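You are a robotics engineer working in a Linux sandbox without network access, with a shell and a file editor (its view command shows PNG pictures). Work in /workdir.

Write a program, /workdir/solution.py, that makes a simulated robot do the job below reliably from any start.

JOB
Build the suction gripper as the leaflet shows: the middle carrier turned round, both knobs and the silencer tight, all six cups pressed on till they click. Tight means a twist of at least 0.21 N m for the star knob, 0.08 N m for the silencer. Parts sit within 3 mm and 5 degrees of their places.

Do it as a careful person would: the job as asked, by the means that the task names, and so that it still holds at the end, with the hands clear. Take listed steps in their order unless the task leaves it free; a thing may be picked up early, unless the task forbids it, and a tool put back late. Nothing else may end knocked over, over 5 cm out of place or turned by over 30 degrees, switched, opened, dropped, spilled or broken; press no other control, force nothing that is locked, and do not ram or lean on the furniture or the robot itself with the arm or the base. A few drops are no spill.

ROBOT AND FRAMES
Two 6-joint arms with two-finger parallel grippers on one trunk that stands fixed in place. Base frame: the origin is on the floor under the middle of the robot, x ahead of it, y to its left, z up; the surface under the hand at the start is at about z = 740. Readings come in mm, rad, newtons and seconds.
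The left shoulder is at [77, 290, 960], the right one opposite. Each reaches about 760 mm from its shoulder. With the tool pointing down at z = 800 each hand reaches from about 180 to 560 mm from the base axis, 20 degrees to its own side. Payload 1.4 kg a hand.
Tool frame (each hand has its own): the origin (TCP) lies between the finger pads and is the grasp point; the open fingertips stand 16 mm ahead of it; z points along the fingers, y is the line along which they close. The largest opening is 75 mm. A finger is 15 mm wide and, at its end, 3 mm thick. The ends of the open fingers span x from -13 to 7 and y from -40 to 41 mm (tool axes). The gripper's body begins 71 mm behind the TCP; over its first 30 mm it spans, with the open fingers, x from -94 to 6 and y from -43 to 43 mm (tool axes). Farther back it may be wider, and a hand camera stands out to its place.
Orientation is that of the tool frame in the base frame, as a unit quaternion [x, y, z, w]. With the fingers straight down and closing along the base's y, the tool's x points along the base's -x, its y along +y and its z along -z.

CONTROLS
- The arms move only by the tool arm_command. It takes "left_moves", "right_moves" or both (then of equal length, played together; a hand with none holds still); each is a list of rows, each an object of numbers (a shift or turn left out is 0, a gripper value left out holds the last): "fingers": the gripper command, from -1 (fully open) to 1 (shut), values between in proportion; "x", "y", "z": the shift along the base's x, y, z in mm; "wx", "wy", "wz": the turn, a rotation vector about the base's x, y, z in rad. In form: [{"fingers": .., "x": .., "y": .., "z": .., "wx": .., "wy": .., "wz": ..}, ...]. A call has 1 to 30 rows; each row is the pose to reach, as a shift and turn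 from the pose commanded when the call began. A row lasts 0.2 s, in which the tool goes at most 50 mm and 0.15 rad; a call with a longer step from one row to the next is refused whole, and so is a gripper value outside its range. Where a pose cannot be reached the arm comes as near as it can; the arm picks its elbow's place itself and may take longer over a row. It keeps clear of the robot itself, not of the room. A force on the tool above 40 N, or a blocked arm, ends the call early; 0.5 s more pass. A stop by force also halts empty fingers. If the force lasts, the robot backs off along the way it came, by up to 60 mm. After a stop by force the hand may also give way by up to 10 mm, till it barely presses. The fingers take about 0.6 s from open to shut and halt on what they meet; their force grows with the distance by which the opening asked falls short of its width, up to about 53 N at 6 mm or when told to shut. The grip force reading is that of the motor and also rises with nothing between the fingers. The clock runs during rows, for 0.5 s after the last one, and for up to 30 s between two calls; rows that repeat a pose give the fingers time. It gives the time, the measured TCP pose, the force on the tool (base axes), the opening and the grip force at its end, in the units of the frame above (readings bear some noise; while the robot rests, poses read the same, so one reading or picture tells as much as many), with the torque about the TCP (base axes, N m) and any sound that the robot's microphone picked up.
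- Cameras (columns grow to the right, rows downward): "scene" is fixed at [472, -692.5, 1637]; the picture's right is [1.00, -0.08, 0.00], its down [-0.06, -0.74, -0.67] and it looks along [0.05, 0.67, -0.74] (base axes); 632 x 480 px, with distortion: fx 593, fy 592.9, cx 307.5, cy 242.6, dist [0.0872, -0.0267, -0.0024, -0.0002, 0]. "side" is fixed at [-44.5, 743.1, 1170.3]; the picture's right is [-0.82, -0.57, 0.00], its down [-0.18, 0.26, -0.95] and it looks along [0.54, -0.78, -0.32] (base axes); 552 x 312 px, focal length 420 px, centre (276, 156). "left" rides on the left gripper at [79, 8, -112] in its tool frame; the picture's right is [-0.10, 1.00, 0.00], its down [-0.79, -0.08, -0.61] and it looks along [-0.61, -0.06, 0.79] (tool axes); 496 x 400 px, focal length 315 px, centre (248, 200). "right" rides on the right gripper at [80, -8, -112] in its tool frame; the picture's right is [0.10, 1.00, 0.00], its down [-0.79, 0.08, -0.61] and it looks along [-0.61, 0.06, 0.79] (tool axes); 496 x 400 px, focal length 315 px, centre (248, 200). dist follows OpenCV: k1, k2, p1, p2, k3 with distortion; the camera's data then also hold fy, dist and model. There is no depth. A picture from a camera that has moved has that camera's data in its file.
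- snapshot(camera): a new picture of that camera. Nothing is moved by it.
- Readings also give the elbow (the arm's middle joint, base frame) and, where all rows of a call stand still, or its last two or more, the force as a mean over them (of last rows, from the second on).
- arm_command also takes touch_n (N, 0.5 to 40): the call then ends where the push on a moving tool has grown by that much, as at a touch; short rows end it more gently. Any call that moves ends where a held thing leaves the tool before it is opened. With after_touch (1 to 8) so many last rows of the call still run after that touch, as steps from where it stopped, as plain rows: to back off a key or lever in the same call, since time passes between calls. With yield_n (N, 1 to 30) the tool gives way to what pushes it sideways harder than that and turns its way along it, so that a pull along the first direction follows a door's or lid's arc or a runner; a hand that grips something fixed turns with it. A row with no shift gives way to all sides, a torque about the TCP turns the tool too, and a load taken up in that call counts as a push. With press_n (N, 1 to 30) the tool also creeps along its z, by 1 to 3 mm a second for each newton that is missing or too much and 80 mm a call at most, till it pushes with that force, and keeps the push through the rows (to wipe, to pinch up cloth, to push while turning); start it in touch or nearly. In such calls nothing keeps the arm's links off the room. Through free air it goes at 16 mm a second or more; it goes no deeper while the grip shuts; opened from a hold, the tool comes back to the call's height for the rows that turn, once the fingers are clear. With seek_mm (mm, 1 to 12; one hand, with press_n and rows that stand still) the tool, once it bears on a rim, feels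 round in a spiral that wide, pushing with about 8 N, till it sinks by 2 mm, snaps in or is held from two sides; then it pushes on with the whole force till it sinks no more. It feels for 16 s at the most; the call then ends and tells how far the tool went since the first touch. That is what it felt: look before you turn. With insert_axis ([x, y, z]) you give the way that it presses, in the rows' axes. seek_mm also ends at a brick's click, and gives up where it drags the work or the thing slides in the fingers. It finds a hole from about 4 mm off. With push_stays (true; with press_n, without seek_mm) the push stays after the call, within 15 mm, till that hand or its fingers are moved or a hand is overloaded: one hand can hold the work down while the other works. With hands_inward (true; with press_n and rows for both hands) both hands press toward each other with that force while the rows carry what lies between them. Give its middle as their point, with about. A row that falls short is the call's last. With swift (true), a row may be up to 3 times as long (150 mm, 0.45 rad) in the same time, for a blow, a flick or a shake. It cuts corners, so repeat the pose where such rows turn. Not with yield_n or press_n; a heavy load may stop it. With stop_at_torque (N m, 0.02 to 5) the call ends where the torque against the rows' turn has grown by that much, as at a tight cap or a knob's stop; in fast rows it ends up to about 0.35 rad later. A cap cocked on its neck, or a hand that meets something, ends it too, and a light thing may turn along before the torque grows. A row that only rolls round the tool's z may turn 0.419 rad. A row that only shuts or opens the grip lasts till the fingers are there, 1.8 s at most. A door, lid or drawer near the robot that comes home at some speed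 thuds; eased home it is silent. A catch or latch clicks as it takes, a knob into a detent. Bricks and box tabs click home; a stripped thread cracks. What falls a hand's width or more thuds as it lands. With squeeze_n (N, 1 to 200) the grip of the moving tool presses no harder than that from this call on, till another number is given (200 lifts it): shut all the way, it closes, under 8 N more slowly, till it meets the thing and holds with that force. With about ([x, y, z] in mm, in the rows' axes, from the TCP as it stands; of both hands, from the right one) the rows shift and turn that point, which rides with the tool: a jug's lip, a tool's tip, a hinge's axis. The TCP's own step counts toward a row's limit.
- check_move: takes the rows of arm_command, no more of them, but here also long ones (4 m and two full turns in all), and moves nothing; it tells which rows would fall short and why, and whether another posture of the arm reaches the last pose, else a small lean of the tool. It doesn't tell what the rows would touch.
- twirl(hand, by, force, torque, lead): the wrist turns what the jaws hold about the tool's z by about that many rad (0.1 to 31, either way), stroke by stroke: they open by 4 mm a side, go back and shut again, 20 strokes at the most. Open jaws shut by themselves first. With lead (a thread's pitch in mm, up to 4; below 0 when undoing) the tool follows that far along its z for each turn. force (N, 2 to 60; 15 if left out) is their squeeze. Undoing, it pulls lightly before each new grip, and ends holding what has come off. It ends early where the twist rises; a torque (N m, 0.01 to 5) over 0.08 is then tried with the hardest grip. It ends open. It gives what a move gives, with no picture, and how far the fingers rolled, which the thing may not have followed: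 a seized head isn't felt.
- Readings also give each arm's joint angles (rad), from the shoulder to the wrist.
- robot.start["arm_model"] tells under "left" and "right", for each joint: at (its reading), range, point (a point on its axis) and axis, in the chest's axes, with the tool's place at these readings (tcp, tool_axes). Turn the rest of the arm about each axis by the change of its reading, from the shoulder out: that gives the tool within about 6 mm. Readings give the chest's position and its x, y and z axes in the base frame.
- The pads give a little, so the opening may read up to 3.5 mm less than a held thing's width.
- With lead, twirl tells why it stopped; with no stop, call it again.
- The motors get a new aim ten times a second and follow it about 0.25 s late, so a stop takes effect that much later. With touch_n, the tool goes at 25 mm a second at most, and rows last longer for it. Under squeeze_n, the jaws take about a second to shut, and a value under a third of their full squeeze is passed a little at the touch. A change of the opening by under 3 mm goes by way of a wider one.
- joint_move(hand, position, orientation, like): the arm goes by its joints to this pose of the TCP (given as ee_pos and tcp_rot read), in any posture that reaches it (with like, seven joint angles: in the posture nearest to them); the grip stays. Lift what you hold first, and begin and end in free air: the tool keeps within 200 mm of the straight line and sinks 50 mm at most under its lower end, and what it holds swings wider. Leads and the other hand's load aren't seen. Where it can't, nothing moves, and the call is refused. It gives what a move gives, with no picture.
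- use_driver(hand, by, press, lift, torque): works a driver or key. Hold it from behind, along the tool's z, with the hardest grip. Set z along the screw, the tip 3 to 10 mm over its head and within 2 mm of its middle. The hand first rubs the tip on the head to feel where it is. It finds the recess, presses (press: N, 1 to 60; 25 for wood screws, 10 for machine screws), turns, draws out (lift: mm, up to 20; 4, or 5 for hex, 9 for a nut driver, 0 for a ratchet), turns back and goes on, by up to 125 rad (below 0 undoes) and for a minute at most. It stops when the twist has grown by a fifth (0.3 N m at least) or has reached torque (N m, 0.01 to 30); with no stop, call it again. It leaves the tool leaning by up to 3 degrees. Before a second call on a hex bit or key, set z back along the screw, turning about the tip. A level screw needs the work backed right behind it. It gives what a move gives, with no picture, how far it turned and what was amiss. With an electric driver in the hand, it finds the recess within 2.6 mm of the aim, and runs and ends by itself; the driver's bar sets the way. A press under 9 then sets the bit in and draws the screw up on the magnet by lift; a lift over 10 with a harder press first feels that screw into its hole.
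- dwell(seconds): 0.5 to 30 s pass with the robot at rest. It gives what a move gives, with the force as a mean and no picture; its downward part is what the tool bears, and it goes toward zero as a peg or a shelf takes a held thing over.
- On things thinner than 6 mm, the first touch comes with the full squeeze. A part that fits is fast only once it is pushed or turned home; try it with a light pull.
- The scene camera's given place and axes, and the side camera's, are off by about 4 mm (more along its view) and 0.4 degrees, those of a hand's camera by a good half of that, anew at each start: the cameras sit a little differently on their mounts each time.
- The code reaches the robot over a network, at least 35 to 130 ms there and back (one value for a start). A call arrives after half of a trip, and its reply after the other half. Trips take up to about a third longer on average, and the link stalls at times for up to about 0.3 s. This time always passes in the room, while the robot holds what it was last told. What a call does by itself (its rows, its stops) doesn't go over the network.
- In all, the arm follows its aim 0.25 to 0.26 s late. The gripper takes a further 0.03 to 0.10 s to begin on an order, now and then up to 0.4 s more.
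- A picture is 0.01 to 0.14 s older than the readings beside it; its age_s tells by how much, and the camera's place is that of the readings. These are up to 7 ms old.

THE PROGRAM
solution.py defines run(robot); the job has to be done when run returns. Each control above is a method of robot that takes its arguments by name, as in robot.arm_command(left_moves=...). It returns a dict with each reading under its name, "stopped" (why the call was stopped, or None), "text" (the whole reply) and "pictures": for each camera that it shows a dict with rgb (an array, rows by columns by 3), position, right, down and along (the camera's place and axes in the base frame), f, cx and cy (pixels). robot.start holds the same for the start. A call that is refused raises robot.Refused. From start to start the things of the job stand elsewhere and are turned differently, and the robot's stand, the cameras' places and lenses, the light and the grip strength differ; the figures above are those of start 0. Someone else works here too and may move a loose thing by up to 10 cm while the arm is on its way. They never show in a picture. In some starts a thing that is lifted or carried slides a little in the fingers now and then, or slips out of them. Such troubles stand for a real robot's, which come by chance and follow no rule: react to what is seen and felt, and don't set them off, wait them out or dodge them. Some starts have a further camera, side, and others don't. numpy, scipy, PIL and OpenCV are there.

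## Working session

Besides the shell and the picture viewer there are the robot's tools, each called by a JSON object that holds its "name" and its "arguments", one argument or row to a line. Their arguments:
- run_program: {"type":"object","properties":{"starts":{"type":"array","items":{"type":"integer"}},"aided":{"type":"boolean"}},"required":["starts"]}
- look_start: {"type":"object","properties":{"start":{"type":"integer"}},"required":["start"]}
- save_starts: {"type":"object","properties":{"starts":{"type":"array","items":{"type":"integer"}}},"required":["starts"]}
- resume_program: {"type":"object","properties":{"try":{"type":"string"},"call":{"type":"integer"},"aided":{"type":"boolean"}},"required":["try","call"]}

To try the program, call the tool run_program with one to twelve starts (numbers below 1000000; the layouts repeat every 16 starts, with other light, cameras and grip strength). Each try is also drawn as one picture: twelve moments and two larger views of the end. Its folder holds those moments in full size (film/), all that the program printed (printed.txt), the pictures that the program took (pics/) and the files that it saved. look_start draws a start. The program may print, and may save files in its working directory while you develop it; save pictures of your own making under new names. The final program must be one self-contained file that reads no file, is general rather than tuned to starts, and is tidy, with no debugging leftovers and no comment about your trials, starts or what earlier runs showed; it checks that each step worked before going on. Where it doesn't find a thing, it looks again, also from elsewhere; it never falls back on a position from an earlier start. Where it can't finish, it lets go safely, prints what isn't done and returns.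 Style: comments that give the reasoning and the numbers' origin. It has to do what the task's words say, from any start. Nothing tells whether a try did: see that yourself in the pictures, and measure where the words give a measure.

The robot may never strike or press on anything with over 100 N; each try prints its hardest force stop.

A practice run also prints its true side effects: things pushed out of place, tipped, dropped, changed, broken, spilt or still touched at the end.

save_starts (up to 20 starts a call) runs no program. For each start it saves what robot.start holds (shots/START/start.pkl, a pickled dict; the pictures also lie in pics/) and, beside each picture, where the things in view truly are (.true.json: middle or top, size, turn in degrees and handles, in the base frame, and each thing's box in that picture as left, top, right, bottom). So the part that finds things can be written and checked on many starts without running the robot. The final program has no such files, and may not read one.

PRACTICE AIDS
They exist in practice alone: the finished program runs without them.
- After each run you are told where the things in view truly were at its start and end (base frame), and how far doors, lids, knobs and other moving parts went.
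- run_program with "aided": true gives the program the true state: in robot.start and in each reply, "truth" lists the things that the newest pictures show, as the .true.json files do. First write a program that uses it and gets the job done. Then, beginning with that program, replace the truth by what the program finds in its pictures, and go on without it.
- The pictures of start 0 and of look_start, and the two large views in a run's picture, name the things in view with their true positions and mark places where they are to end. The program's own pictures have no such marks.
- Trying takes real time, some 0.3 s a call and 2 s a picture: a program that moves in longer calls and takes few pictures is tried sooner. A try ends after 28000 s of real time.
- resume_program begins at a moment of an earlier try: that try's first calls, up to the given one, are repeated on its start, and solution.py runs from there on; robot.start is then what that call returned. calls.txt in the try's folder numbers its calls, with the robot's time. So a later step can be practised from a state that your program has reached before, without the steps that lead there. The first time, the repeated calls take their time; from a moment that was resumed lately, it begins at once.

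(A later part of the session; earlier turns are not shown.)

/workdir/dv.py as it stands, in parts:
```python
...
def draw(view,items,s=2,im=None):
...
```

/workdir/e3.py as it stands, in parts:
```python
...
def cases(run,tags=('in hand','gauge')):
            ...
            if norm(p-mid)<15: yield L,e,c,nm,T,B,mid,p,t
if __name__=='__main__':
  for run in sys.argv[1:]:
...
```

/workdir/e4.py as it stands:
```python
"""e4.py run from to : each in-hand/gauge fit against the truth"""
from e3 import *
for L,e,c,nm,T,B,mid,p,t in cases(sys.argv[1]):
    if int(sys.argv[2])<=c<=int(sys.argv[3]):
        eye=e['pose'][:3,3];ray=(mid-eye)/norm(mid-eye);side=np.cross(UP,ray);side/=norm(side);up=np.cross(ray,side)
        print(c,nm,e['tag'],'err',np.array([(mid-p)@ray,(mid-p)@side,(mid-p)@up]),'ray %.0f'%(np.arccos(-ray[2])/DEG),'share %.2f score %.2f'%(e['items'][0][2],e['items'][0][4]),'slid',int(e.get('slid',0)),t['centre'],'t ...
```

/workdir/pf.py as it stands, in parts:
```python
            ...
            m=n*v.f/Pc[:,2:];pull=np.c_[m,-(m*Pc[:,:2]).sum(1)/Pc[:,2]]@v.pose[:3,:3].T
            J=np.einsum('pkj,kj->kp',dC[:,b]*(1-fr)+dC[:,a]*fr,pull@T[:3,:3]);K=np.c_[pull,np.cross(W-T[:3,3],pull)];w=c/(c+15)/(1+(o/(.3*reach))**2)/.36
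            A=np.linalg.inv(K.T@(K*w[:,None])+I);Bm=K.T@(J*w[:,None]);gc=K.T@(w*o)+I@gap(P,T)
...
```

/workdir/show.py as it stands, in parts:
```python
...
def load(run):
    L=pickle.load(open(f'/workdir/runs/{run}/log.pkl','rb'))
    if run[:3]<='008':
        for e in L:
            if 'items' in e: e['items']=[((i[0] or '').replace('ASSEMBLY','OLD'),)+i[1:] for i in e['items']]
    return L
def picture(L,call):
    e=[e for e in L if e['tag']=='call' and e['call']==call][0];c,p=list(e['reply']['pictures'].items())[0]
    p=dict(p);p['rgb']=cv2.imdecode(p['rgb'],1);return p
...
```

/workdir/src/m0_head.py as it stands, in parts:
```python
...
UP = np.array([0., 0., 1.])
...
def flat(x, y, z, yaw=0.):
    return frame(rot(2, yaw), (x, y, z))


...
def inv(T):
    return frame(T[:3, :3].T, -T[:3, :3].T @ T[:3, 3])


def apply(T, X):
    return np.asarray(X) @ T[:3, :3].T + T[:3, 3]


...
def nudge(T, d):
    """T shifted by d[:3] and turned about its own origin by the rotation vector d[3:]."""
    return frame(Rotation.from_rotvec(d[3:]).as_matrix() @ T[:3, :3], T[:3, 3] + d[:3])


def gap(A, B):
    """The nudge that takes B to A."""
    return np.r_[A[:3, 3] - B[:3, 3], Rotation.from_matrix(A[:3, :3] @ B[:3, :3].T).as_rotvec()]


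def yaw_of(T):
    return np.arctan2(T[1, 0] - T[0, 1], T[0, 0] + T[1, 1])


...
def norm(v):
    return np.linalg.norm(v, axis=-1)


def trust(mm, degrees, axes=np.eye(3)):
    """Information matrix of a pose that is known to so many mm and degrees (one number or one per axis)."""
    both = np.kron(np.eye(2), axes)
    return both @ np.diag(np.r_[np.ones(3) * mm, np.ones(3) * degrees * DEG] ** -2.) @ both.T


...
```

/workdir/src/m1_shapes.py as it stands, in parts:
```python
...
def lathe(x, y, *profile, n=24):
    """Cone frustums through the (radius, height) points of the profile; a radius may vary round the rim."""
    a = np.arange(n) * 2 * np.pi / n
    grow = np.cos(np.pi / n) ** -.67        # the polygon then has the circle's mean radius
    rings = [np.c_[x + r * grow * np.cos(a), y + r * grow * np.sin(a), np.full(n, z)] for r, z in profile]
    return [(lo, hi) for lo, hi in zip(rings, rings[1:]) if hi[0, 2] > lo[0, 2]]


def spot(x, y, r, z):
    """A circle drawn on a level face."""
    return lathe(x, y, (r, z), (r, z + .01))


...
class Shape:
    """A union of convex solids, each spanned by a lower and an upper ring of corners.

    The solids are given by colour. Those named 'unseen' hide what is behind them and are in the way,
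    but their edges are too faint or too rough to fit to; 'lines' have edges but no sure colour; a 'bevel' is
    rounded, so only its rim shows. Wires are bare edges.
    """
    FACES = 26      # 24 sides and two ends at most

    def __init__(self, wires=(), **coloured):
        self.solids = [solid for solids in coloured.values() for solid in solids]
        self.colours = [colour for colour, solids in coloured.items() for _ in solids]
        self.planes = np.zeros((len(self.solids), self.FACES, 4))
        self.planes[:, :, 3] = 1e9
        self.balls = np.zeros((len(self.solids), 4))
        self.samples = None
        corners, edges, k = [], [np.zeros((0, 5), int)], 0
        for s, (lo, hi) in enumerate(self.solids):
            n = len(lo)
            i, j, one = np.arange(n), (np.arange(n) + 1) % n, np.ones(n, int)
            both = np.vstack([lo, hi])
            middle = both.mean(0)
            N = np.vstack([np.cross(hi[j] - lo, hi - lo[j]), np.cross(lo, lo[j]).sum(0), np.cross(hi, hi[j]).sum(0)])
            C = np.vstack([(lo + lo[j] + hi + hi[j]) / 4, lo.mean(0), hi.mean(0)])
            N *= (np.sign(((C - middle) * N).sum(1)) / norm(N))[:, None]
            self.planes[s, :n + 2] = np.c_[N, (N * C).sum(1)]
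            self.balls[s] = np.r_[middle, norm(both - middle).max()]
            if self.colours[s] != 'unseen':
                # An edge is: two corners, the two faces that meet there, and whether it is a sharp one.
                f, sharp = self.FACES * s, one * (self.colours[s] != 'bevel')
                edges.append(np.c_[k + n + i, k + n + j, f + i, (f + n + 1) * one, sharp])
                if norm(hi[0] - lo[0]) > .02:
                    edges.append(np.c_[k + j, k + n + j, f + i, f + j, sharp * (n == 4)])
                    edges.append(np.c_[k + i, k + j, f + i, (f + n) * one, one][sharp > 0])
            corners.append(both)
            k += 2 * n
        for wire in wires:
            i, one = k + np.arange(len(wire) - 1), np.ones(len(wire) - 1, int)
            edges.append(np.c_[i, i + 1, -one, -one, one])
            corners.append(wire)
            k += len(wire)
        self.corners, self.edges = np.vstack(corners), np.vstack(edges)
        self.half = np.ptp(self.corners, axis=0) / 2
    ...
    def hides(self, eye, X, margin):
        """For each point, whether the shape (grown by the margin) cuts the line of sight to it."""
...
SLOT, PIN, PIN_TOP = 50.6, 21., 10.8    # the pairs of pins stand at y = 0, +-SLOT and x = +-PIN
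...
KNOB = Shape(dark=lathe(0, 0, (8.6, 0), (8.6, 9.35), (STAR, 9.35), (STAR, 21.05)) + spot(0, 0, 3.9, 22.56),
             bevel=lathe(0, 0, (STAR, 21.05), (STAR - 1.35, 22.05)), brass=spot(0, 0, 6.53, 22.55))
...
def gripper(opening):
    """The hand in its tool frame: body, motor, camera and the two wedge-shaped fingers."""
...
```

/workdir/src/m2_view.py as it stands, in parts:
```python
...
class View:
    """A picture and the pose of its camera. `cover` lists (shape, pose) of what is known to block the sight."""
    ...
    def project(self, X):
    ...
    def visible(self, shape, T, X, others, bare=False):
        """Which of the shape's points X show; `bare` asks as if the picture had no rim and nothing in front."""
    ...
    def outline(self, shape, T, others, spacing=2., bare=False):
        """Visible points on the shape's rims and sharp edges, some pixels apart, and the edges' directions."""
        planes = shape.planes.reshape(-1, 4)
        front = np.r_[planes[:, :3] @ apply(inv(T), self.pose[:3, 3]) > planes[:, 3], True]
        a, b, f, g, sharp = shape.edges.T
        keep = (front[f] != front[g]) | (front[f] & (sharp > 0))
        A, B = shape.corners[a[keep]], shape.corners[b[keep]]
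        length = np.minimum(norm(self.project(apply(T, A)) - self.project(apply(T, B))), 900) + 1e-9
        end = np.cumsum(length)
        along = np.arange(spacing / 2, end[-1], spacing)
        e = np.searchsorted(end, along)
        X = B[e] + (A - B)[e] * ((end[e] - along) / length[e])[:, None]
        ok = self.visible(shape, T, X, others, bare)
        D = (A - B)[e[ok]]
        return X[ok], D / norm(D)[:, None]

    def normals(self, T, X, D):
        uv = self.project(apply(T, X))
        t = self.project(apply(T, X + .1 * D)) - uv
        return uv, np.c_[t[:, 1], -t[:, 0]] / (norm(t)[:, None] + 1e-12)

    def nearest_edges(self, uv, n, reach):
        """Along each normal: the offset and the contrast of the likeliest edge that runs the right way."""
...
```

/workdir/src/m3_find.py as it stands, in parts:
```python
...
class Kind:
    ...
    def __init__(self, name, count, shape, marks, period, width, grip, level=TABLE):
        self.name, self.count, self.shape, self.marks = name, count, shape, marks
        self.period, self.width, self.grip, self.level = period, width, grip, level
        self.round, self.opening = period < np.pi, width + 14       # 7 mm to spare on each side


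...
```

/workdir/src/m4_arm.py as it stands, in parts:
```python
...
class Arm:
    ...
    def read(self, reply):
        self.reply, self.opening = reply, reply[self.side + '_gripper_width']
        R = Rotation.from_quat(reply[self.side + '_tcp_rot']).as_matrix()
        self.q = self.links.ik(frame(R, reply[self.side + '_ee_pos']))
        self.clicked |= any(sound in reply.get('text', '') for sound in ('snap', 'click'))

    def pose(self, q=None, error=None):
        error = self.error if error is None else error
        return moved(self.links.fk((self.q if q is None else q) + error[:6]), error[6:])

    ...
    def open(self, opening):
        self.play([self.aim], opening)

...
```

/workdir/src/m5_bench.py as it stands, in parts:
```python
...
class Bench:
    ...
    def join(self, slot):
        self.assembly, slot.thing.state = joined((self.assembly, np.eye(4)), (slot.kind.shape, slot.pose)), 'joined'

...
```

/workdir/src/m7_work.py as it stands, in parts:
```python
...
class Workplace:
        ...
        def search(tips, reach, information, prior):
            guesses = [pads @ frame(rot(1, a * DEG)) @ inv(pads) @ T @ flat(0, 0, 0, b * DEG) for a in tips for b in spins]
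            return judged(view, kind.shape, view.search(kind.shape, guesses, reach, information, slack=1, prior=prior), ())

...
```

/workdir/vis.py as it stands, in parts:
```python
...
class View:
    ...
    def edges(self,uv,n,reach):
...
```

View /workdir/v/b.png

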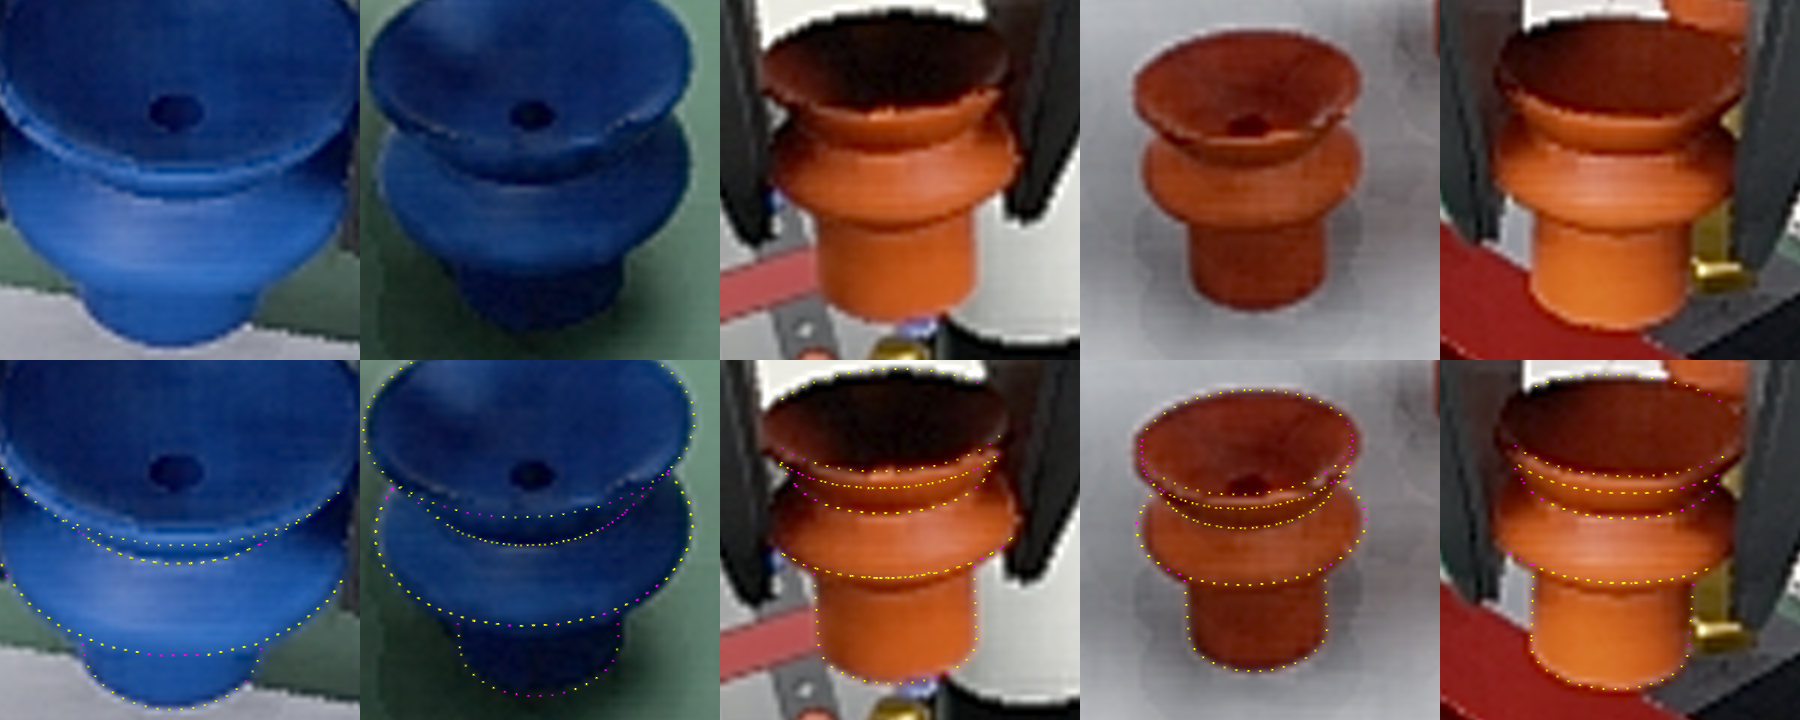

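```bash
cd /workdir && cat > ds.py <<'EOF'
"""ds.py runs... : adds the pictures of round parts with their true places to ds.pkl"""
from e3 import *
D=pickle.load(open('ds.pkl','rb')) if os.path.exists('ds.pkl') else {}
for run in sys.argv[1:]:
    for L,e,c,nm,T,B,mid,p,t in cases(run):
        if nm in('CARRIER','BAR'): continue
        b=[x for x in L if x['tag']=='base' and x.get('pic') and x['pic'][0]==c][0];C=TB@inv(B)
        pic=[x for x in L if x['tag']=='call' and x['call']==c][0]['reply']['pictures'][e['pic'][1]]
        D[run,c]=dict(run=run,call=c,name=nm,tag=e['tag'],side=e['pic'][1],pic=pic,pose=C@e['pose'],opening=e['cover'][0][0],tool=C@e['cover'][0][1],T=C@T,truth=t,asm=b['items'][0][0],share=b['items'][0][2])
pickle.dump(D,open('ds.pkl','wb'));print(len(D))
EOF
cat > pf2.py <<'EOF'
"""pf2.py KIND : joint fit of a round part's model and of the edge bias to ds.pkl"""
from show import *
TB=flat(500,30,800);GAMMA=float(os.environ.get('G',1))
def knob(g):
    star=np.tile([g.R,g.Rm,g.Rv,g.Rm],6)
    return Shape(dark=lathe(0,0,(g.r0,0),(g.r1,g.h0),(star,g.h0),(star,g.top-g.cz))+spot(0,0,g.rh,g.bt+.01),bevel=lathe(0,0,(star,g.top-g.cz),(star-g.c,g.top)),brass=spot(0,0,g.rb,g.bt))
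def sil(g): return Shape(dark=lathe(0,0,(g.r0,0),(g.r0,g.h0)),pale=lathe(0,0,(g.r,g.h0),(g.r,g.top-g.cz)),bevel=lathe(0,0,(g.r,g.top-g.cz),(g.r-g.c,g.top)))
def cup(g): return Shape(blue=lathe(0,0,(g.r0,0),(g.r0,g.h0),(g.r1,g.h1),(g.r2,g.h2),(g.r3,g.top-g.lip),(g.r3,g.top)))
M=dict(KNOB=(knob,11.15,dict(R=16.7,Rm=15.5,Rv=14.1,r0=8.6,r1=8.6,h0=9.35,top=22,cz=1.,c=1.35,rh=3.9,rb=6.5,bt=22.5)),
 SILENCER=(sil,22.5,dict(r0=11.2,h0=10,r=11,top=45,cz=1.3,c=1.5)),
 LARGE_CUP=(cup,12,dict(r0=7,h0=10,r1=13.5,h1=13,r2=9.35,h2=17.8,r3=13.5,top=24,lip=.7)),
 SMALL_CUP=(cup,9.5,dict(r0=6,h0=8.45,r1=9.3,h1=11.3,r2=7.4,h2=15,r3=9.3,top=19,lip=.7)))
def outl(v,shape,T,others,spacing,silh):
    planes = shape.planes.reshape(-1, 4);eye=apply(inv(T), v.pose[:3, 3])
    front = np.r_[planes[:, :3] @ eye > planes[:, 3], True]
    a, b, f, g, sharp = shape.edges.T
    keep = (front[f] != front[g]) | (front[f] & (sharp > 0));a,b=a[keep],b[keep]
    A, B = shape.corners[a], shape.corners[b]
    length = np.minimum(norm(v.project(apply(T, A)) - v.project(apply(T, B))), 900) + 1e-9
    end = np.cumsum(length);along = np.arange(spacing / 2, end[-1], spacing);e = np.searchsorted(end, along)
    fr=((end[e] - along) / length[e])[:, None];X = B[e] + (A - B)[e] * fr
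    ok = v.visible(shape, T, X, others)
    if silh: ok[ok]=~shape.hides(eye,eye+(X[ok]-eye)*1.5,-.08)
    D = (A - B)[e[ok]]
    return a[e][ok],b[e][ok],fr[ok],X[ok],D/norm(D)[:,None]
def gather(name,tilt=1,most=14):
    D=pickle.load(open('ds.pkl','rb'));out=[];groups={}
    for d in D.values():
        if d['name']==name and d['truth']['tilt']<=tilt and d['share']>.55: groups.setdefault((d['run'],d['side'],d['tag']),[]).append(d)
    for k,g in groups.items():
        n=most if k[2]=='in hand' else 4
        for d in (g if len(g)<=n else [g[i] for i in np.linspace(0,len(g)-1,n).astype(int)]):
            p=dict(d['pic']);p['rgb']=cv2.imdecode(p['rgb'],1);d['v']=View(p,d['pose'],[(gripper(d['opening'])[0],d['tool'])])
            c=np.array(d['truth']['centre'],float)
            if d['tag']=='gauge' and 'CUP' in name: c[1]=30+SLOT*round((c[1]-30)/SLOT)
            d['P']=flat(*(c-UP*M[name][1]),yaw_of(d['T']));d['others']=[(globals()[d['asm']],TB)] if d['tag']=='gauge' else [];out.append(d)
    return out
def polarity(v,uv,n,o):
    s=np.array([-1.7,1.7]);line=(uv[:,None]+(o[:,None]+s)[:,:,None]*n[:,None]).astype(np.float32)
    I=cv2.remap(v.smooth,line,None,cv2.INTER_LINEAR)+4;d=I[:,1]-I[:,0]
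    return (d*d*d/(I[:,1]+I[:,0])).sum(1)/((d*d).sum(1)+1e-6)
if __name__=='__main__':
    name=sys.argv[1];mk,mid,P0=M[name];data=gather(name);silh=int(os.environ.get('SILH',0));print(len(data),'pictures')
    cams=sorted({(d['run'],d['side']) for d in data});K=os.environ.get('K','one');kn=len(cams) if K=='each' else 1;k=np.zeros(kn)
    make=lambda p:mk(type('G',(),p));p=dict(P0);names=list(p);S=make(p);I=trust(.4,(.7,.7,10));N=len(p)
    for d in data: d['U']=d['v'].search(S,[d['P']],2.,I,d['others'],slack=1,prior=d['P']).pose
    for it,reach in enumerate([3,2,2,2]+[1.5]*8):
        S=make(p);dC=np.array([(make({**p,n:p[n]+.01}).corners-S.corners)*100 for n in names]);H=np.zeros((N+kn,)*2);g=np.zeros(N+kn);back=[];tot=cnt=0;res=[]
        for d in data:
            v,T=d['v'],d['U'];ci=cams.index((d['run'],d['side'])) if kn>1 else 0
            a,b,fr,X,D=outl(v,S,T,d['others'],1.5,silh);uv,n=v.normals(T,X,D);o,c=v.nearest_edges(uv,n,reach);W=apply(T,X);Pc=apply(inv(v.pose),W)
            pol=polarity(v,uv,n,o);o=o+k[ci]*pol
            m=n*v.f/Pc[:,2:];pull=np.c_[m,-(m*Pc[:,:2]).sum(1)/Pc[:,2]]@v.pose[:3,:3].T
            J=np.c_[np.einsum('pkj,kj->kp',dC[:,b]*(1-fr)+dC[:,a]*fr,pull@T[:3,:3]),np.zeros((len(o),kn))];J[:,N+ci]=-pol
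            Kk=np.c_[pull,np.cross(W-T[:3,3],pull)];w=c/(c+15)/(1+(o/(.3*reach))**2)/.36
            A=np.linalg.inv(Kk.T@(Kk*w[:,None])+I);Bm=Kk.T@(J*w[:,None]);gc=Kk.T@(w*o)+I@gap(d['P'],T)
            H+=J.T@(J*w[:,None])-Bm.T@A@Bm;g+=J.T@(w*o)-Bm.T@A@gc;back.append((A,Bm,gc));tot+=((c>0)&(abs(o)<.4)).sum();cnt+=len(o)
            I2=trust(30,(.3,.3,10));e=gap(nudge(T,np.linalg.solve(Kk.T@(Kk*w[:,None])+I2,Kk.T@(w*o)+I2@gap(d['P'],T))),d['P'])[:3];ray=T[:3,3]-v.pose[:3,3];res.append(e@ray/norm(ray))
        pri=np.r_[[{'top':.15,'bt':.15}.get(n,.4) for n in names],[1e-4 if K=='none' else 1.]*kn]**-2.
        x=np.linalg.solve(H+np.diag(pri),g-pri*np.r_[[p[n]-P0[n] for n in names],k])
        for i,n in enumerate(names): p[n]=max(.1,p[n]+x[i])
        k=k+x[N:]
        for d,(A,Bm,gc) in zip(data,back): d['U']=nudge(d['U'],A@(gc-Bm@x))
    print('inliers %.3f along sd %.2f'%(tot/cnt,np.std(res)),' '.join('%s=%.2f'%kv for kv in p.items()),'k',' '.join('%.2f'%x for x in k))
    if os.environ.get('V'):
        G={}
        for d,r in zip(data,res): G.setdefault((d['run'],d['side'],d['tag']),[]).append(r)
        for kk,r in G.items(): print('  ',*kk,np.array(r))
EOF
export OMP_NUM_THREADS=1; python3 ds.py 015_start{0,1,2,3,4,5} 014_start9 013_start9 012_start9; for K in none one each; do K=$K V=$([ $K = one ] && echo 1) python3 pf2.py SILENCER; done
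```

```text
563
34 pictures
inliers 0.639 along sd 1.09 r0=11.09 h0=9.78 r=10.96 top=44.71 cz=1.13 c=1.19 k -0.00
34 pictures
inliers 0.643 along sd 1.14 r0=11.07 h0=9.70 r=10.96 top=44.69 cz=1.16 c=1.26 k -0.10
   015_start0 left in hand [ 0.3  0.  -0.1]
   015_start0 left gauge [-3.3]
   015_start2 left in hand [-0.4 -0.1 -0.8]
   015_start2 left gauge [-3.5]
   015_start3 left in hand [0.7 0.7 0.9]
   015_start3 left gauge [-1.3  0.8  0.6  0.9]
   015_start4 right in hand [-0.4 -0.6  0.3  2.2]
   015_start4 right gauge [0.1]
   015_start4 left gauge [0.7 0.6 0.6 0.9]
   015_start5 right in hand [-0.3  0.6  0.6]
   015_start5 right gauge [-1.3]
   015_start5 left gauge [-1.7 -0.3 -0.2 -0.1]
   014_start9 left in hand [1.1 1. ]
34 pictures
inliers 0.648 along sd 1.05 r0=11.07 h0=9.66 r=10.96 top=44.67 cz=1.15 c=1.25 k -0.14 0.22 -0.00 -0.06 -0.16 -0.41 0.09 -0.29
```

```bash
cd /workdir && export OMP_NUM_THREADS=1; cat > z3.py <<'EOF'
"""z3.py scale half gamma run:call ... : the model at the true place"""
from pf2 import *
D=pickle.load(open('ds.pkl','rb'));s,h,g=int(sys.argv[1]),int(sys.argv[2]),float(sys.argv[3]);cols=[]
for a in sys.argv[4:]:
    run,c=a.split(':');d=D[run[:3]+'_start'+run[4:],int(c)];p=dict(d['pic']);p['rgb']=cv2.imdecode(p['rgb'],1);v=View(p,d['pose'],[(gripper(d['opening'])[0],d['tool'])])
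    sh=globals()[d['name']];T=flat(*(np.array(d['truth']['centre'])-UP*M[d['name']][1]),yaw_of(d['T']))
    if os.environ.get('OWN'): T=d['T']
    u,w=np.clip(v.project(apply(T,sh.middle)),h,v.size-h).astype(int)
    raw=cv2.resize((255*(v.rgb[:,:,::-1]/255)**g).astype(np.uint8),None,fx=s,fy=s,interpolation=cv2.INTER_CUBIC)
    im=draw(v,[(sh,T,[]),(globals()[d['asm']],TB,[(sh,T)])],s,raw.copy())
    cols.append(np.vstack([x[(w-h)*s:(w+h)*s,(u-h)*s:(u+h)*s][::-1,::-1] for x in(raw,im)]))
cv2.imwrite('v/a.png',np.hstack(cols))
EOF
python3 z3.py 4 65 0.5 015.0:578 015.2:693 015.4:611
```

```text
(no output)
```

View /workdir/v/a.png

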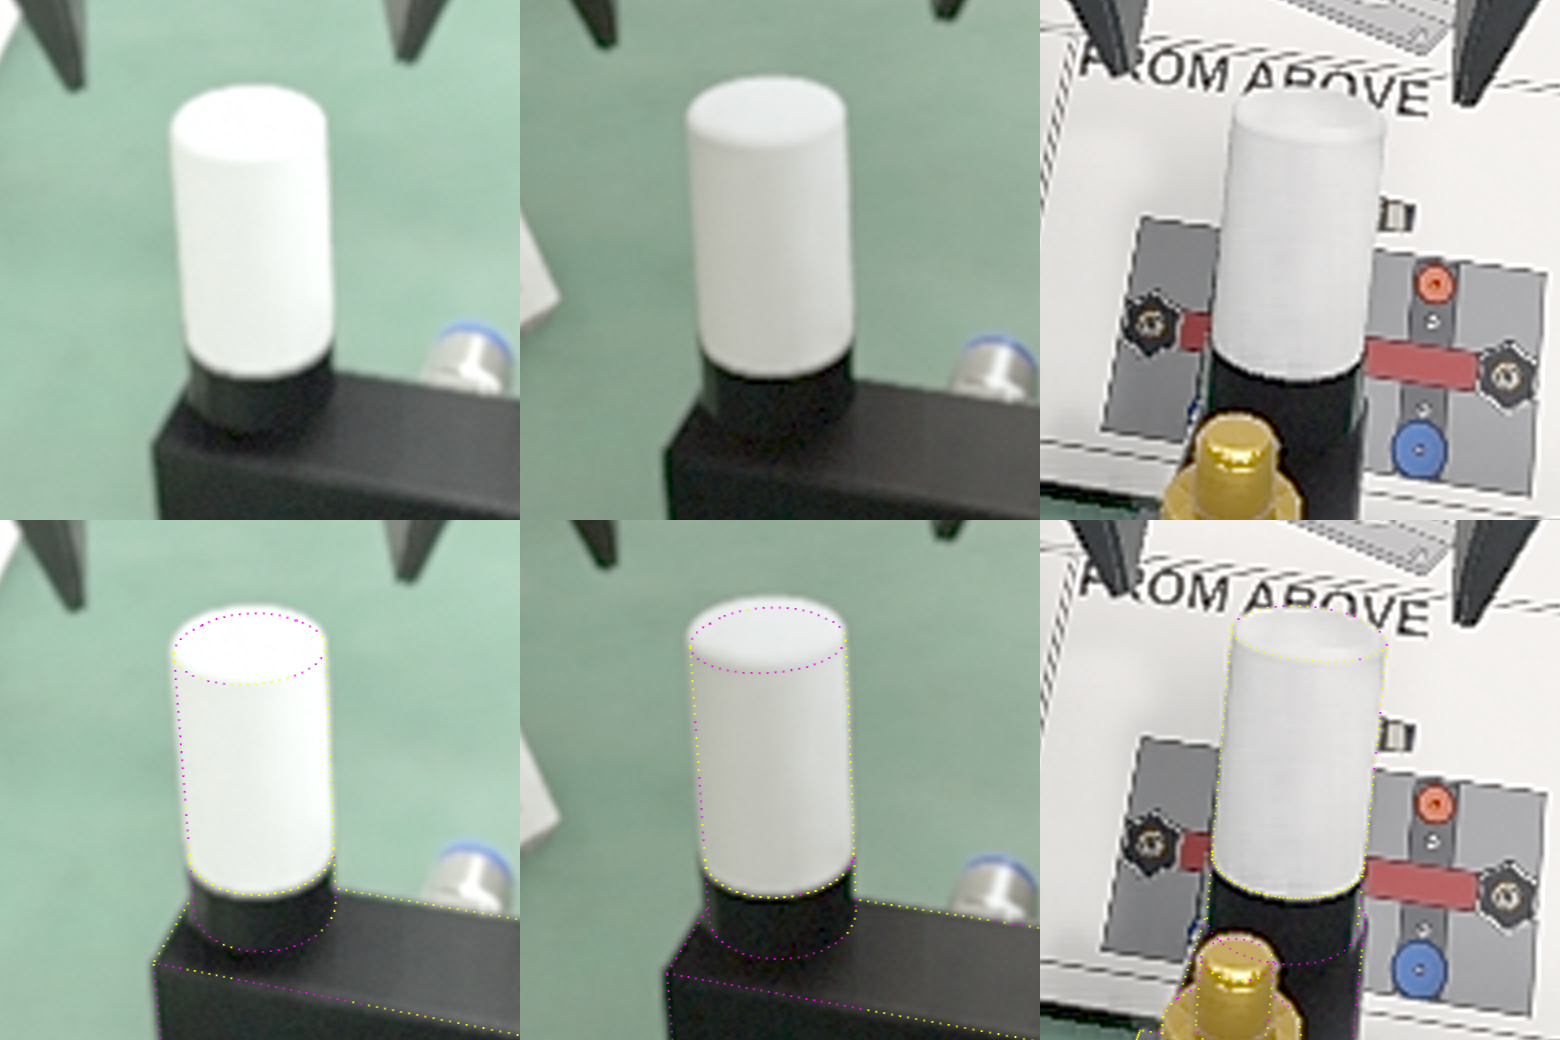

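```bash
cd /workdir && export OMP_NUM_THREADS=1; (for S in 0 1; do for K in none one; do echo "LARGE silh $S $K"; SILH=$S K=$K V=$([ $K = one ] && [ $S = 1 ] && echo 1) python3 pf2.py LARGE_CUP; done; done; for S in 0 1; do for K in none one; do echo "SMALL silh $S $K"; SILH=$S K=$K V=$([ $K = one ] && [ $S = 1 ] && echo 1) python3 pf2.py SMALL_CUP; done; done) > /tmp/a.txt 2>&1 & for K in none one; do K=$K V=$([ $K = one ] && echo 1) python3 pf2.py KNOB; done; wait; grep -v pictures /tmp/a.txt
```

```text
70 pictures
inliers 0.491 along sd 0.78 R=16.89 Rm=15.65 Rv=14.25 r0=8.45 r1=9.89 h0=9.54 top=21.67 cz=0.57 c=0.82 rh=3.92 rb=6.58 bt=22.57 k 0.00
70 pictures
inliers 0.525 along sd 0.77 R=17.24 Rm=15.90 Rv=14.54 r0=8.80 r1=10.01 h0=9.42 top=21.84 cz=0.41 c=0.59 rh=4.39 rb=6.25 bt=22.55 k 0.89
   015_start0 right in hand [0.9 0.7]
   015_start0 right gauge [ 0.8 -1.7 -1.4  1.2]
   015_start0 left gauge [1.1 0.6 0.6 0.8]
   015_start1 right in hand [ 0.4 -0.1 -0.1]
   015_start1 right gauge [1.5 0.5 0.4 0.5]
   015_start2 right in hand [-0.8 -1.2 -1.1]
   015_start2 right gauge [-0.4 -1.8 -1.6  0.4]
   015_start2 left in hand [0.1 0.1]
   015_start2 left gauge [ 0.2 -0.5  0.3  1.3]
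   015_start3 right in hand [0.3 0.3 0.2]
   015_start3 right gauge [ 1.4 -0.8 -0.6 -0.7]
   015_start3 left in hand [-0.1 -0.5]
   015_start3 left gauge [ 1.4 -0.1  0.1  0.2]
   015_start4 right in hand [-0.1 -1.2]
   015_start4 right gauge [-0.  -0.7 -0.5 -0.3]
   015_start4 left in hand [-0.7 -1. ]
   015_start4 left gauge [ 0.6 -0.1 -0.4 -0.2]
   015_start5 right in hand [ 0.2 -0.2 -0.4]
   015_start5 right gauge [ 0.4 -1.2  0.2 -0.7]
   015_start5 left gauge [ 1.7 -0.2  0.2 -0.2]
   014_start9 right in hand [-0.4]
   013_start9 right in hand [-0.4]
   012_start9 right in hand [-0.3  0.1]
LARGE silh 0 none
inliers 0.597 along sd 0.97 r0=7.29 h0=9.57 r1=13.57 h1=12.32 r2=9.91 h2=17.95 r3=13.73 top=23.27 lip=0.10 k 0.00
LARGE silh 0 one
inliers 0.596 along sd 0.79 r0=7.36 h0=9.56 r1=13.57 h1=12.32 r2=9.79 h2=17.71 r3=13.71 top=23.25 lip=0.10 k 0.24
LARGE silh 1 none
inliers 0.738 along sd 1.06 r0=7.30 h0=10.00 r1=13.27 h1=11.47 r2=9.67 h2=17.97 r3=13.77 top=23.19 lip=0.10 k 0.00
LARGE silh 1 one
inliers 0.800 along sd 0.79 r0=7.42 h0=10.00 r1=13.06 h1=11.08 r2=10.00 h2=17.91 r3=13.69 top=23.22 lip=0.10 k 0.51
   015_start3 left in hand [-0.7 -0.5 -1.  -0.8 -0.7  1.4  1.3  1.3  0.7  0.9  0.6  0.4  0.4  0.8]
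   015_start3 left gauge [-1.4  0.8]
   015_start3 right in hand [-1.5 -2.1  0.   0.1  0.4]
   015_start3 right gauge [0.9]
   015_start4 left in hand [-0.7 -0.7  0.1  0.9 -0.5  0.3]
   015_start4 left gauge [-0.1  1.5]
   015_start4 right in hand [0.2 0.9 0.6]
   015_start4 right gauge [-0.6]
   015_start5 right in hand [ 0.4 -0.4 -0.4 -0.4  0.5 -0.3  0.4  0.6  0.5 -0.2  0.1 -1.   0.2]
   015_start5 left in hand [-1.1 -1.3 -0.7]
   015_start5 left gauge [-1.3]
   015_start5 right gauge [0.3]
   014_start9 right in hand [-0.1  0.2  0.2  0.1]
SMALL silh 0 none
inliers 0.660 along sd 1.05 r0=6.00 h0=8.85 r1=9.56 h1=10.91 r2=7.01 h2=14.59 r3=9.00 top=18.85 lip=1.21 k 0.00
SMALL silh 0 one
inliers 0.677 along sd 0.72 r0=6.02 h0=8.83 r1=9.51 h1=10.87 r2=6.96 h2=14.40 r3=9.19 top=18.78 lip=1.05 k 0.39
SMALL silh 1 none
inliers 0.734 along sd 1.16 r0=5.98 h0=8.45 r1=9.46 h1=10.66 r2=7.11 h2=15.35 r3=9.55 top=18.54 lip=0.10 k 0.00
SMALL silh 1 one
inliers 0.745 along sd 0.97 r0=6.00 h0=8.45 r1=9.43 h1=10.54 r2=7.23 h2=15.42 r3=9.46 top=18.61 lip=0.43 k 0.31
   015_start3 left in hand [ 1.2  0.3 -0.4]
   015_start3 left gauge [0.3]
   015_start3 right in hand [-0.1 -0.   0.2 -0.5 -0.9]
   015_start3 right gauge [-0.5  0.5]
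   015_start4 left in hand [ 1.3 -0.9]
   015_start4 left gauge [-1.]
   015_start4 right in hand [ 0.1 -0.3 -0.8  2.4  2.4  1.4]
   015_start4 right gauge [-1.3 -0.3]
   014_start9 right in hand [0.3 0. ]
```

```bash
cd /workdir && export OMP_NUM_THREADS=1; python3 e4.py 015_start2 325 425 | cut -c1-110; python3 e4.py 015_start3 295 330 | cut -c1-110;  python3 z3.py 4 46 0.45 015.2:330 015.3:298 015.4:483 015.4:542 015.0:578 2>&1 | tail -1
```

```text
330 KNOB in hand err [-4.8  1.1  0.9] ray 79 share 0.54 score 0.35 slid 0 [503.0, 121.0, 871.0] tilt 2
332 KNOB in hand err [-4.1  0.4  0.2] ray 79 share 0.53 score 0.35 slid 0 [502.0, 123.0, 854.0] tilt 2
344 KNOB in hand err [-2.9  0.5 -0.8] ray 81 share 0.52 score 0.34 slid 0 [505.0, 126.0, 853.0] tilt 4
347 KNOB in hand err [-5.7  0.8  1. ] ray 81 share 0.59 score 0.38 slid 1 [503.0, 123.0, 860.0] tilt 4
356 KNOB in hand err [-2.8  0.3 -0.8] ray 82 share 0.53 score 0.34 slid 0 [506.0, 124.0, 853.0] tilt 5
359 KNOB in hand err [-5.5  0.8  0.2] ray 83 share 0.56 score 0.36 slid 0 [505.0, 124.0, 864.0] tilt 6
363 KNOB in hand err [-2.7  0.6 -0.9] ray 82 share 0.56 score 0.34 slid 0 [504.0, 123.0, 853.0] tilt 5
366 KNOB in hand err [-5.1  0.8  0.7] ray 82 share 0.55 score 0.33 slid 0 [502.0, 123.0, 859.0] tilt 5
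378 KNOB in hand err [-2.   0.6 -0.7] ray 83 share 0.53 score 0.33 slid 0 [507.0, 126.0, 853.0] tilt 6
381 KNOB in hand err [-5.5  1.   0.8] ray 83 share 0.54 score 0.34 slid 0 [502.0, 124.0, 860.0] tilt 5
387 KNOB in hand err [-2.4  0.6 -1. ] ray 82 share 0.55 score 0.32 slid 0 [502.0, 122.0, 853.0] tilt 5
390 KNOB in hand err [-5.8  0.8  1. ] ray 83 share 0.53 score 0.34 slid 0 [502.0, 125.0, 861.0] tilt 5
397 KNOB in hand err [-2.4  0.8 -0.9] ray 83 share 0.52 score 0.32 slid 0 [506.0, 126.0, 853.0] tilt 5
400 KNOB in hand err [-5.4  1.1  0.5] ray 83 share 0.53 score 0.34 slid 0 [504.0, 123.0, 860.0] tilt 6
409 KNOB in hand err [-2.6 -0.1 -0.8] ray 83 share 0.52 score 0.32 slid 0 [504.0, 125.0, 853.0] tilt 6
412 KNOB in hand err [-5.4  0.5  0.3] ray 83 share 0.54 score 0.33 slid 0 [502.0, 124.0, 861.0] tilt 5
424 KNOB in hand err [-2.4 -0.  -0.8] ray 83 share 0.53 score 0.30 slid 0 [504.0, 124.0, 853.0] tilt 6
298 KNOB in hand err [-3.7  0.1  0.5] ray 76 share 0.60 score 0.30 slid 0 [501.0, 120.0, 864.0] tilt 2
300 KNOB in hand err [-3.4  0.3  0.7] ray 77 share 0.57 score 0.28 slid 0 [502.0, 121.0, 855.0] tilt 4
306 KNOB in hand err [-4.7  0.   0.6] ray 78 share 0.57 score 0.29 slid 0 [504.0, 124.0, 853.0] tilt 4
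309 KNOB in hand err [-4.7  0.5  1.2] ray 78 share 0.62 score 0.31 slid 0 [505.0, 124.0, 858.0] tilt 4
321 KNOB in hand err [-4.7  0.3  0.6] ray 78 share 0.58 score 0.30 slid 0 [504.0, 125.0, 853.0] tilt 5
324 KNOB in hand err [-4.6  0.2  0.9] ray 78 share 0.61 score 0.30 slid 0 [504.0, 124.0, 858.0] tilt 4
```

View /workdir/v/a.png

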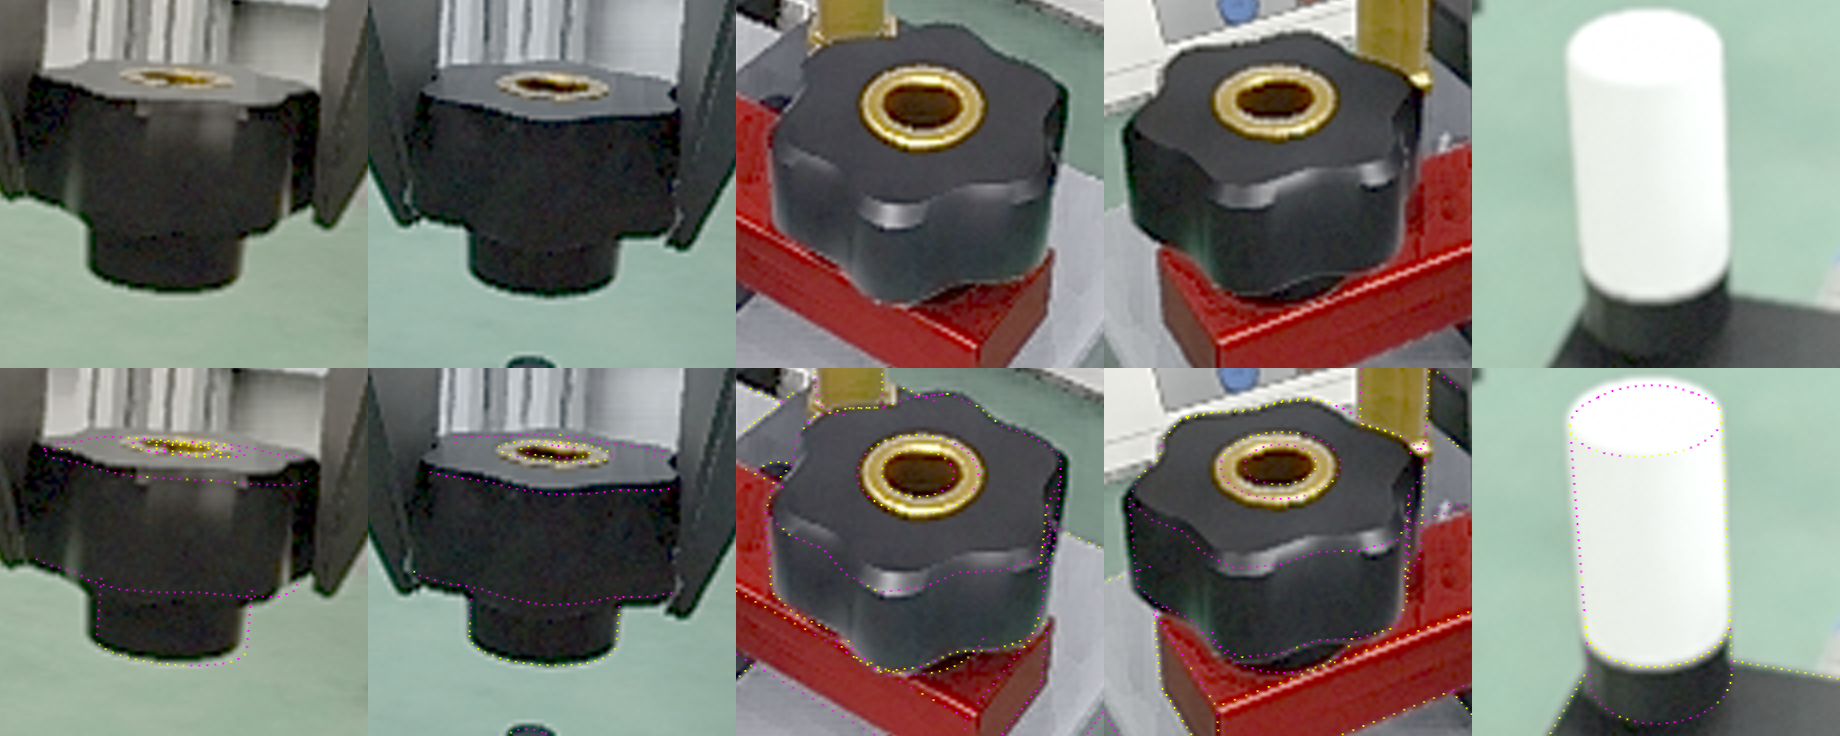

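```bash
cd /workdir && cp -r src src_old2 && cat > ed.py <<'EOF'
def sub(f,a,b,n=1):
    f='/workdir/src/'+[x for x in __import__('os').listdir('/workdir/src') if x.startswith(f)][0] if '/' not in f and '.' not in f else f
    s=open(f).read(); assert s.count(a)>=1,(f,a); assert n==0 or s.count(a)==1,(f,a,s.count(a)); open(f,'w').write(s.replace(a,b))
def between(f,a,b,new):
    f='/workdir/src/'+[x for x in __import__('os').listdir('/workdir/src') if x.startswith(f)][0]
    s=open(f).read(); i=s.index(a); j=s.index(b,i) if b else len(s); open(f,'w').write(s[:i]+new+s[j:])
EOF
python3 - <<'EOF'
from ed import *
sub('m1',"""rounded, so only its rim shows. Wires are bare edges.
""","""rounded, so only its rim shows. Wires are bare edges. On a smooth shape the shading makes inner edges
    wander, so only its silhouette and its spots count.
""")
sub('m1',"def __init__(self, wires=(), **coloured):","def __init__(self, wires=(), smooth=False, **coloured):")
sub('m1',"        self.samples = None\n","        self.smooth, self.samples = smooth, None\n")
sub('m1',"""                f, sharp = self.FACES * s, one * (self.colours[s] != 'bevel')
                edges.append(np.c_[k + n + i, k + n + j, f + i, (f + n + 1) * one, sharp])
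                if norm(hi[0] - lo[0]) > .02:
                    edges.append(np.c_[k + j, k + n + j, f + i, f + j, sharp * (n == 4)])
                    edges.append(np.c_[k + i, k + j, f + i, (f + n) * one, one][sharp > 0])
""","""                thin, bevel = norm(hi[0] - lo[0]) < .02, self.colours[s] == 'bevel'
                f, sharp = self.FACES * s, one * (thin or not (smooth or bevel))
                edges.append(np.c_[k + n + i, k + n + j, f + i, (f + n + 1) * one, sharp])
                if not thin:
                    edges.append(np.c_[k + j, k + n + j, f + i, f + j, sharp * (n == 4)])
                if not (thin or bevel or any(np.array_equal(lo, top) for _, top in self.solids)):
                    edges.append(np.c_[k + i, k + j, f + i, (f + n) * one, sharp])
""")
sub('m2',"""        ok = self.visible(shape, T, X, others, bare)
        D =""","""        ok = self.visible(shape, T, X, others, bare)
        if shape.smooth:
            ok[ok] = (sharp[keep][e[ok]] > 0) | ~shape.hides(eye, 2 * X[ok] - eye, -.08)
        D =""")
sub('m2',"""        planes = shape.planes.reshape(-1, 4)
        front = np.r_[planes[:, :3] @ apply(inv(T), self.pose[:3, 3]) > planes[:, 3], True]
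""","""        planes, eye = shape.planes.reshape(-1, 4), apply(inv(T), self.pose[:3, 3])
        front = np.r_[planes[:, :3] @ eye > planes[:, 3], True]
""")
s=open('pf2.py').read()
a=s.index('def knob');b=s.index('def outl')
s=s[:a]+'''SM=int(os.environ.get('SM',1))
def knob(g):
    star=np.tile([g.R,g.Rm,g.Rv,g.Rm],6)
    return Shape(smooth=SM,dark=lathe(0,0,(g.r0,g.z0),(g.r0,g.h0),(star,g.h0),(star,g.top-g.cz))+spot(0,0,g.rh,g.bt+.01),bevel=lathe(0,0,(star,g.top-g.cz),(star-g.c,g.top)),brass=spot(0,0,g.rb,g.bt))
def sil(g): return Shape(smooth=SM,dark=lathe(0,0,(g.r0,g.z0),(g.r0,g.h0))+spot(0,0,g.r,g.h0),pale=lathe(0,0,(g.r,g.h0),(g.r,g.top-g.cz),(g.r-g.c,g.top)))
def cup(g): return Shape(smooth=SM,blue=lathe(0,0,(g.r0,g.z0),(g.r0,g.h0),(g.r1,g.h1),(g.r1b,g.h1b),(g.r2,g.h2),(g.r3,g.top)))
M=dict(KNOB=(knob,11.15,dict(z0=0,R=17,Rm=15.75,Rv=14.5,r0=9,h0=9.5,top=22,cz=1.,c=1.,rh=4.1,rb=6.4,bt=22.4)),
 SILENCER=(sil,22.5,dict(z0=0,r0=11.1,h0=10,r=11,top=45,cz=1.,c=1.)),
 LARGE_CUP=(cup,12,dict(z0=0,r0=7.3,h0=9.5,r1=13.2,h1=11.3,r1b=13.2,h1b=13,r2=9.7,h2=17.8,r3=13.6,top=23.5)),
 SMALL_CUP=(cup,9.5,dict(z0=0,r0=6,h0=8.45,r1=9.3,h1=10.2,r1b=9.3,h1b=11.5,r2=7.1,h2=15,r3=9.4,top=18.7)))
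'''+s[b:]
s=s.replace("    if silh: ok[ok]=~shape.hides(eye,eye+(X[ok]-eye)*1.5,-.08)","    if shape.smooth: ok[ok]=(sharp[keep][e[ok]]>0)|~shape.hides(eye,2*X[ok]-eye,-.08)")
s=s.replace("p[n]=max(.1,p[n]+x[i])","p[n]=p[n]+x[i] if n=='z0' else max(.1,p[n]+x[i])").replace("{'top':.15,'bt':.15}.get(n,.4)","{'z0':.3}.get(n,.3)")
s=s.replace("""    I=cv2.remap(v.smooth,line,None,cv2.INTER_LINEAR)+4;d=I[:,1]-I[:,0]
    return (d*d*d/(I[:,1]+I[:,0])).sum(1)/((d*d).sum(1)+1e-6)""","""    I=cv2.remap(v.smooth,line,None,cv2.INTER_LINEAR)+4;d=I[:,1]-I[:,0];P=os.environ.get('P','a')
    if P=='b': I=I**2.2
    if P=='c': return (d*d*d/255).sum(1)/((d*d).sum(1)+1e-6)
    if P=='d': I=I.sum(2);return (I[:,1]-I[:,0])/I.sum(1)
    return (d*d*(I[:,1]-I[:,0])/(I[:,1]+I[:,0])).sum(1)/((d*d).sum(1)+1e-6)""")
open('pf2.py','w').write(s)
EOF
export OMP_NUM_THREADS=1; (for N in LARGE_CUP SMALL_CUP; do for P in a b c d; do echo -n "$N $P "; P=$P python3 pf2.py $N | tail -1; done; done) > /tmp/a.txt 2>&1 & (for N in KNOB SILENCER; do for P in a b c d; do echo -n "$N $P "; P=$P python3 pf2.py $N | tail -1; done; done; SM=0 python3 pf2.py KNOB | tail -1); wait; cat /tmp/a.txt
```

```text
KNOB a inliers 0.614 along sd 0.80 z0=0.42 R=17.20 Rm=15.91 Rv=14.55 r0=9.02 h0=9.53 top=22.00 cz=0.36 c=0.55 rh=4.43 rb=6.22 bt=22.69 k 0.98
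KNOB b inliers 0.625 along sd 0.75 z0=0.40 R=17.22 Rm=15.98 Rv=14.61 r0=9.08 h0=9.52 top=22.11 cz=0.43 c=0.68 rh=4.47 rb=6.16 bt=22.67 k 0.83
KNOB c inliers 0.593 along sd 0.91 z0=0.60 R=16.89 Rm=15.68 Rv=14.21 r0=8.79 h0=9.60 top=22.00 cz=0.46 c=0.71 rh=4.09 rb=6.50 bt=22.70 k 0.56
KNOB d inliers 0.603 along sd 0.84 z0=0.46 R=17.16 Rm=15.86 Rv=14.50 r0=8.95 h0=9.56 top=21.99 cz=0.38 c=0.57 rh=4.37 rb=6.28 bt=22.70 k 0.85
SILENCER a inliers 0.694 along sd 0.94 z0=-0.10 r0=11.48 h0=9.87 r=10.93 top=44.59 cz=1.16 c=0.86 k 0.59
SILENCER b inliers 0.686 along sd 0.95 z0=-0.05 r0=11.40 h0=9.74 r=10.93 top=44.56 cz=1.16 c=0.86 k 0.27
SILENCER c inliers 0.685 along sd 0.92 z0=-0.06 r0=11.37 h0=9.74 r=10.92 top=44.57 cz=1.20 c=0.83 k 0.48
SILENCER d inliers 0.694 along sd 0.93 z0=-0.10 r0=11.48 h0=9.88 r=10.94 top=44.59 cz=1.19 c=0.85 k 0.62
inliers 0.524 along sd 0.78 z0=0.44 R=17.23 Rm=15.89 Rv=14.56 r0=9.00 h0=9.61 top=21.99 cz=0.39 c=0.56 rh=4.38 rb=6.24 bt=22.72 k 0.89
LARGE_CUP a inliers 0.853 along sd 0.79 z0=0.80 r0=7.45 h0=9.50 r1=12.80 h1=11.46 r1b=13.48 h1b=13.58 r2=9.73 h2=17.98 r3=13.61 top=23.90 k 0.58
LARGE_CUP b inliers 0.847 along sd 0.75 z0=0.80 r0=7.45 h0=9.50 r1=12.79 h1=11.46 r1b=13.47 h1b=13.59 r2=9.66 h2=17.97 r3=13.62 top=23.88 k 0.41
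LARGE_CUP c inliers 0.843 along sd 0.82 z0=0.80 r0=7.44 h0=9.50 r1=12.78 h1=11.46 r1b=13.48 h1b=13.56 r2=9.68 h2=17.92 r3=13.62 top=23.89 k 0.80
LARGE_CUP d inliers 0.839 along sd 0.82 z0=0.78 r0=7.45 h0=9.50 r1=12.78 h1=11.46 r1b=13.48 h1b=13.63 r2=9.79 h2=17.97 r3=13.60 top=23.93 k 0.70
SMALL_CUP a inliers 0.793 along sd 0.85 z0=0.56 r0=6.04 h0=8.45 r1=8.95 h1=10.39 r1b=9.42 h1b=11.56 r2=6.98 h2=15.27 r3=9.50 top=18.97 k 0.41
SMALL_CUP b inliers 0.802 along sd 0.84 z0=0.56 r0=6.04 h0=8.45 r1=8.98 h1=10.42 r1b=9.42 h1b=11.55 r2=6.96 h2=15.29 r3=9.50 top=18.95 k 0.29
SMALL_CUP c inliers 0.787 along sd 0.79 z0=0.57 r0=6.04 h0=8.45 r1=8.94 h1=10.40 r1b=9.41 h1b=11.58 r2=7.01 h2=15.19 r3=9.50 top=18.99 k 0.55
SMALL_CUP d inliers 0.786 along sd 0.85 z0=0.54 r0=6.02 h0=8.45 r1=8.92 h1=10.39 r1b=9.38 h1b=11.57 r2=7.02 h2=15.24 r3=9.49 top=18.99 k 0.48
```

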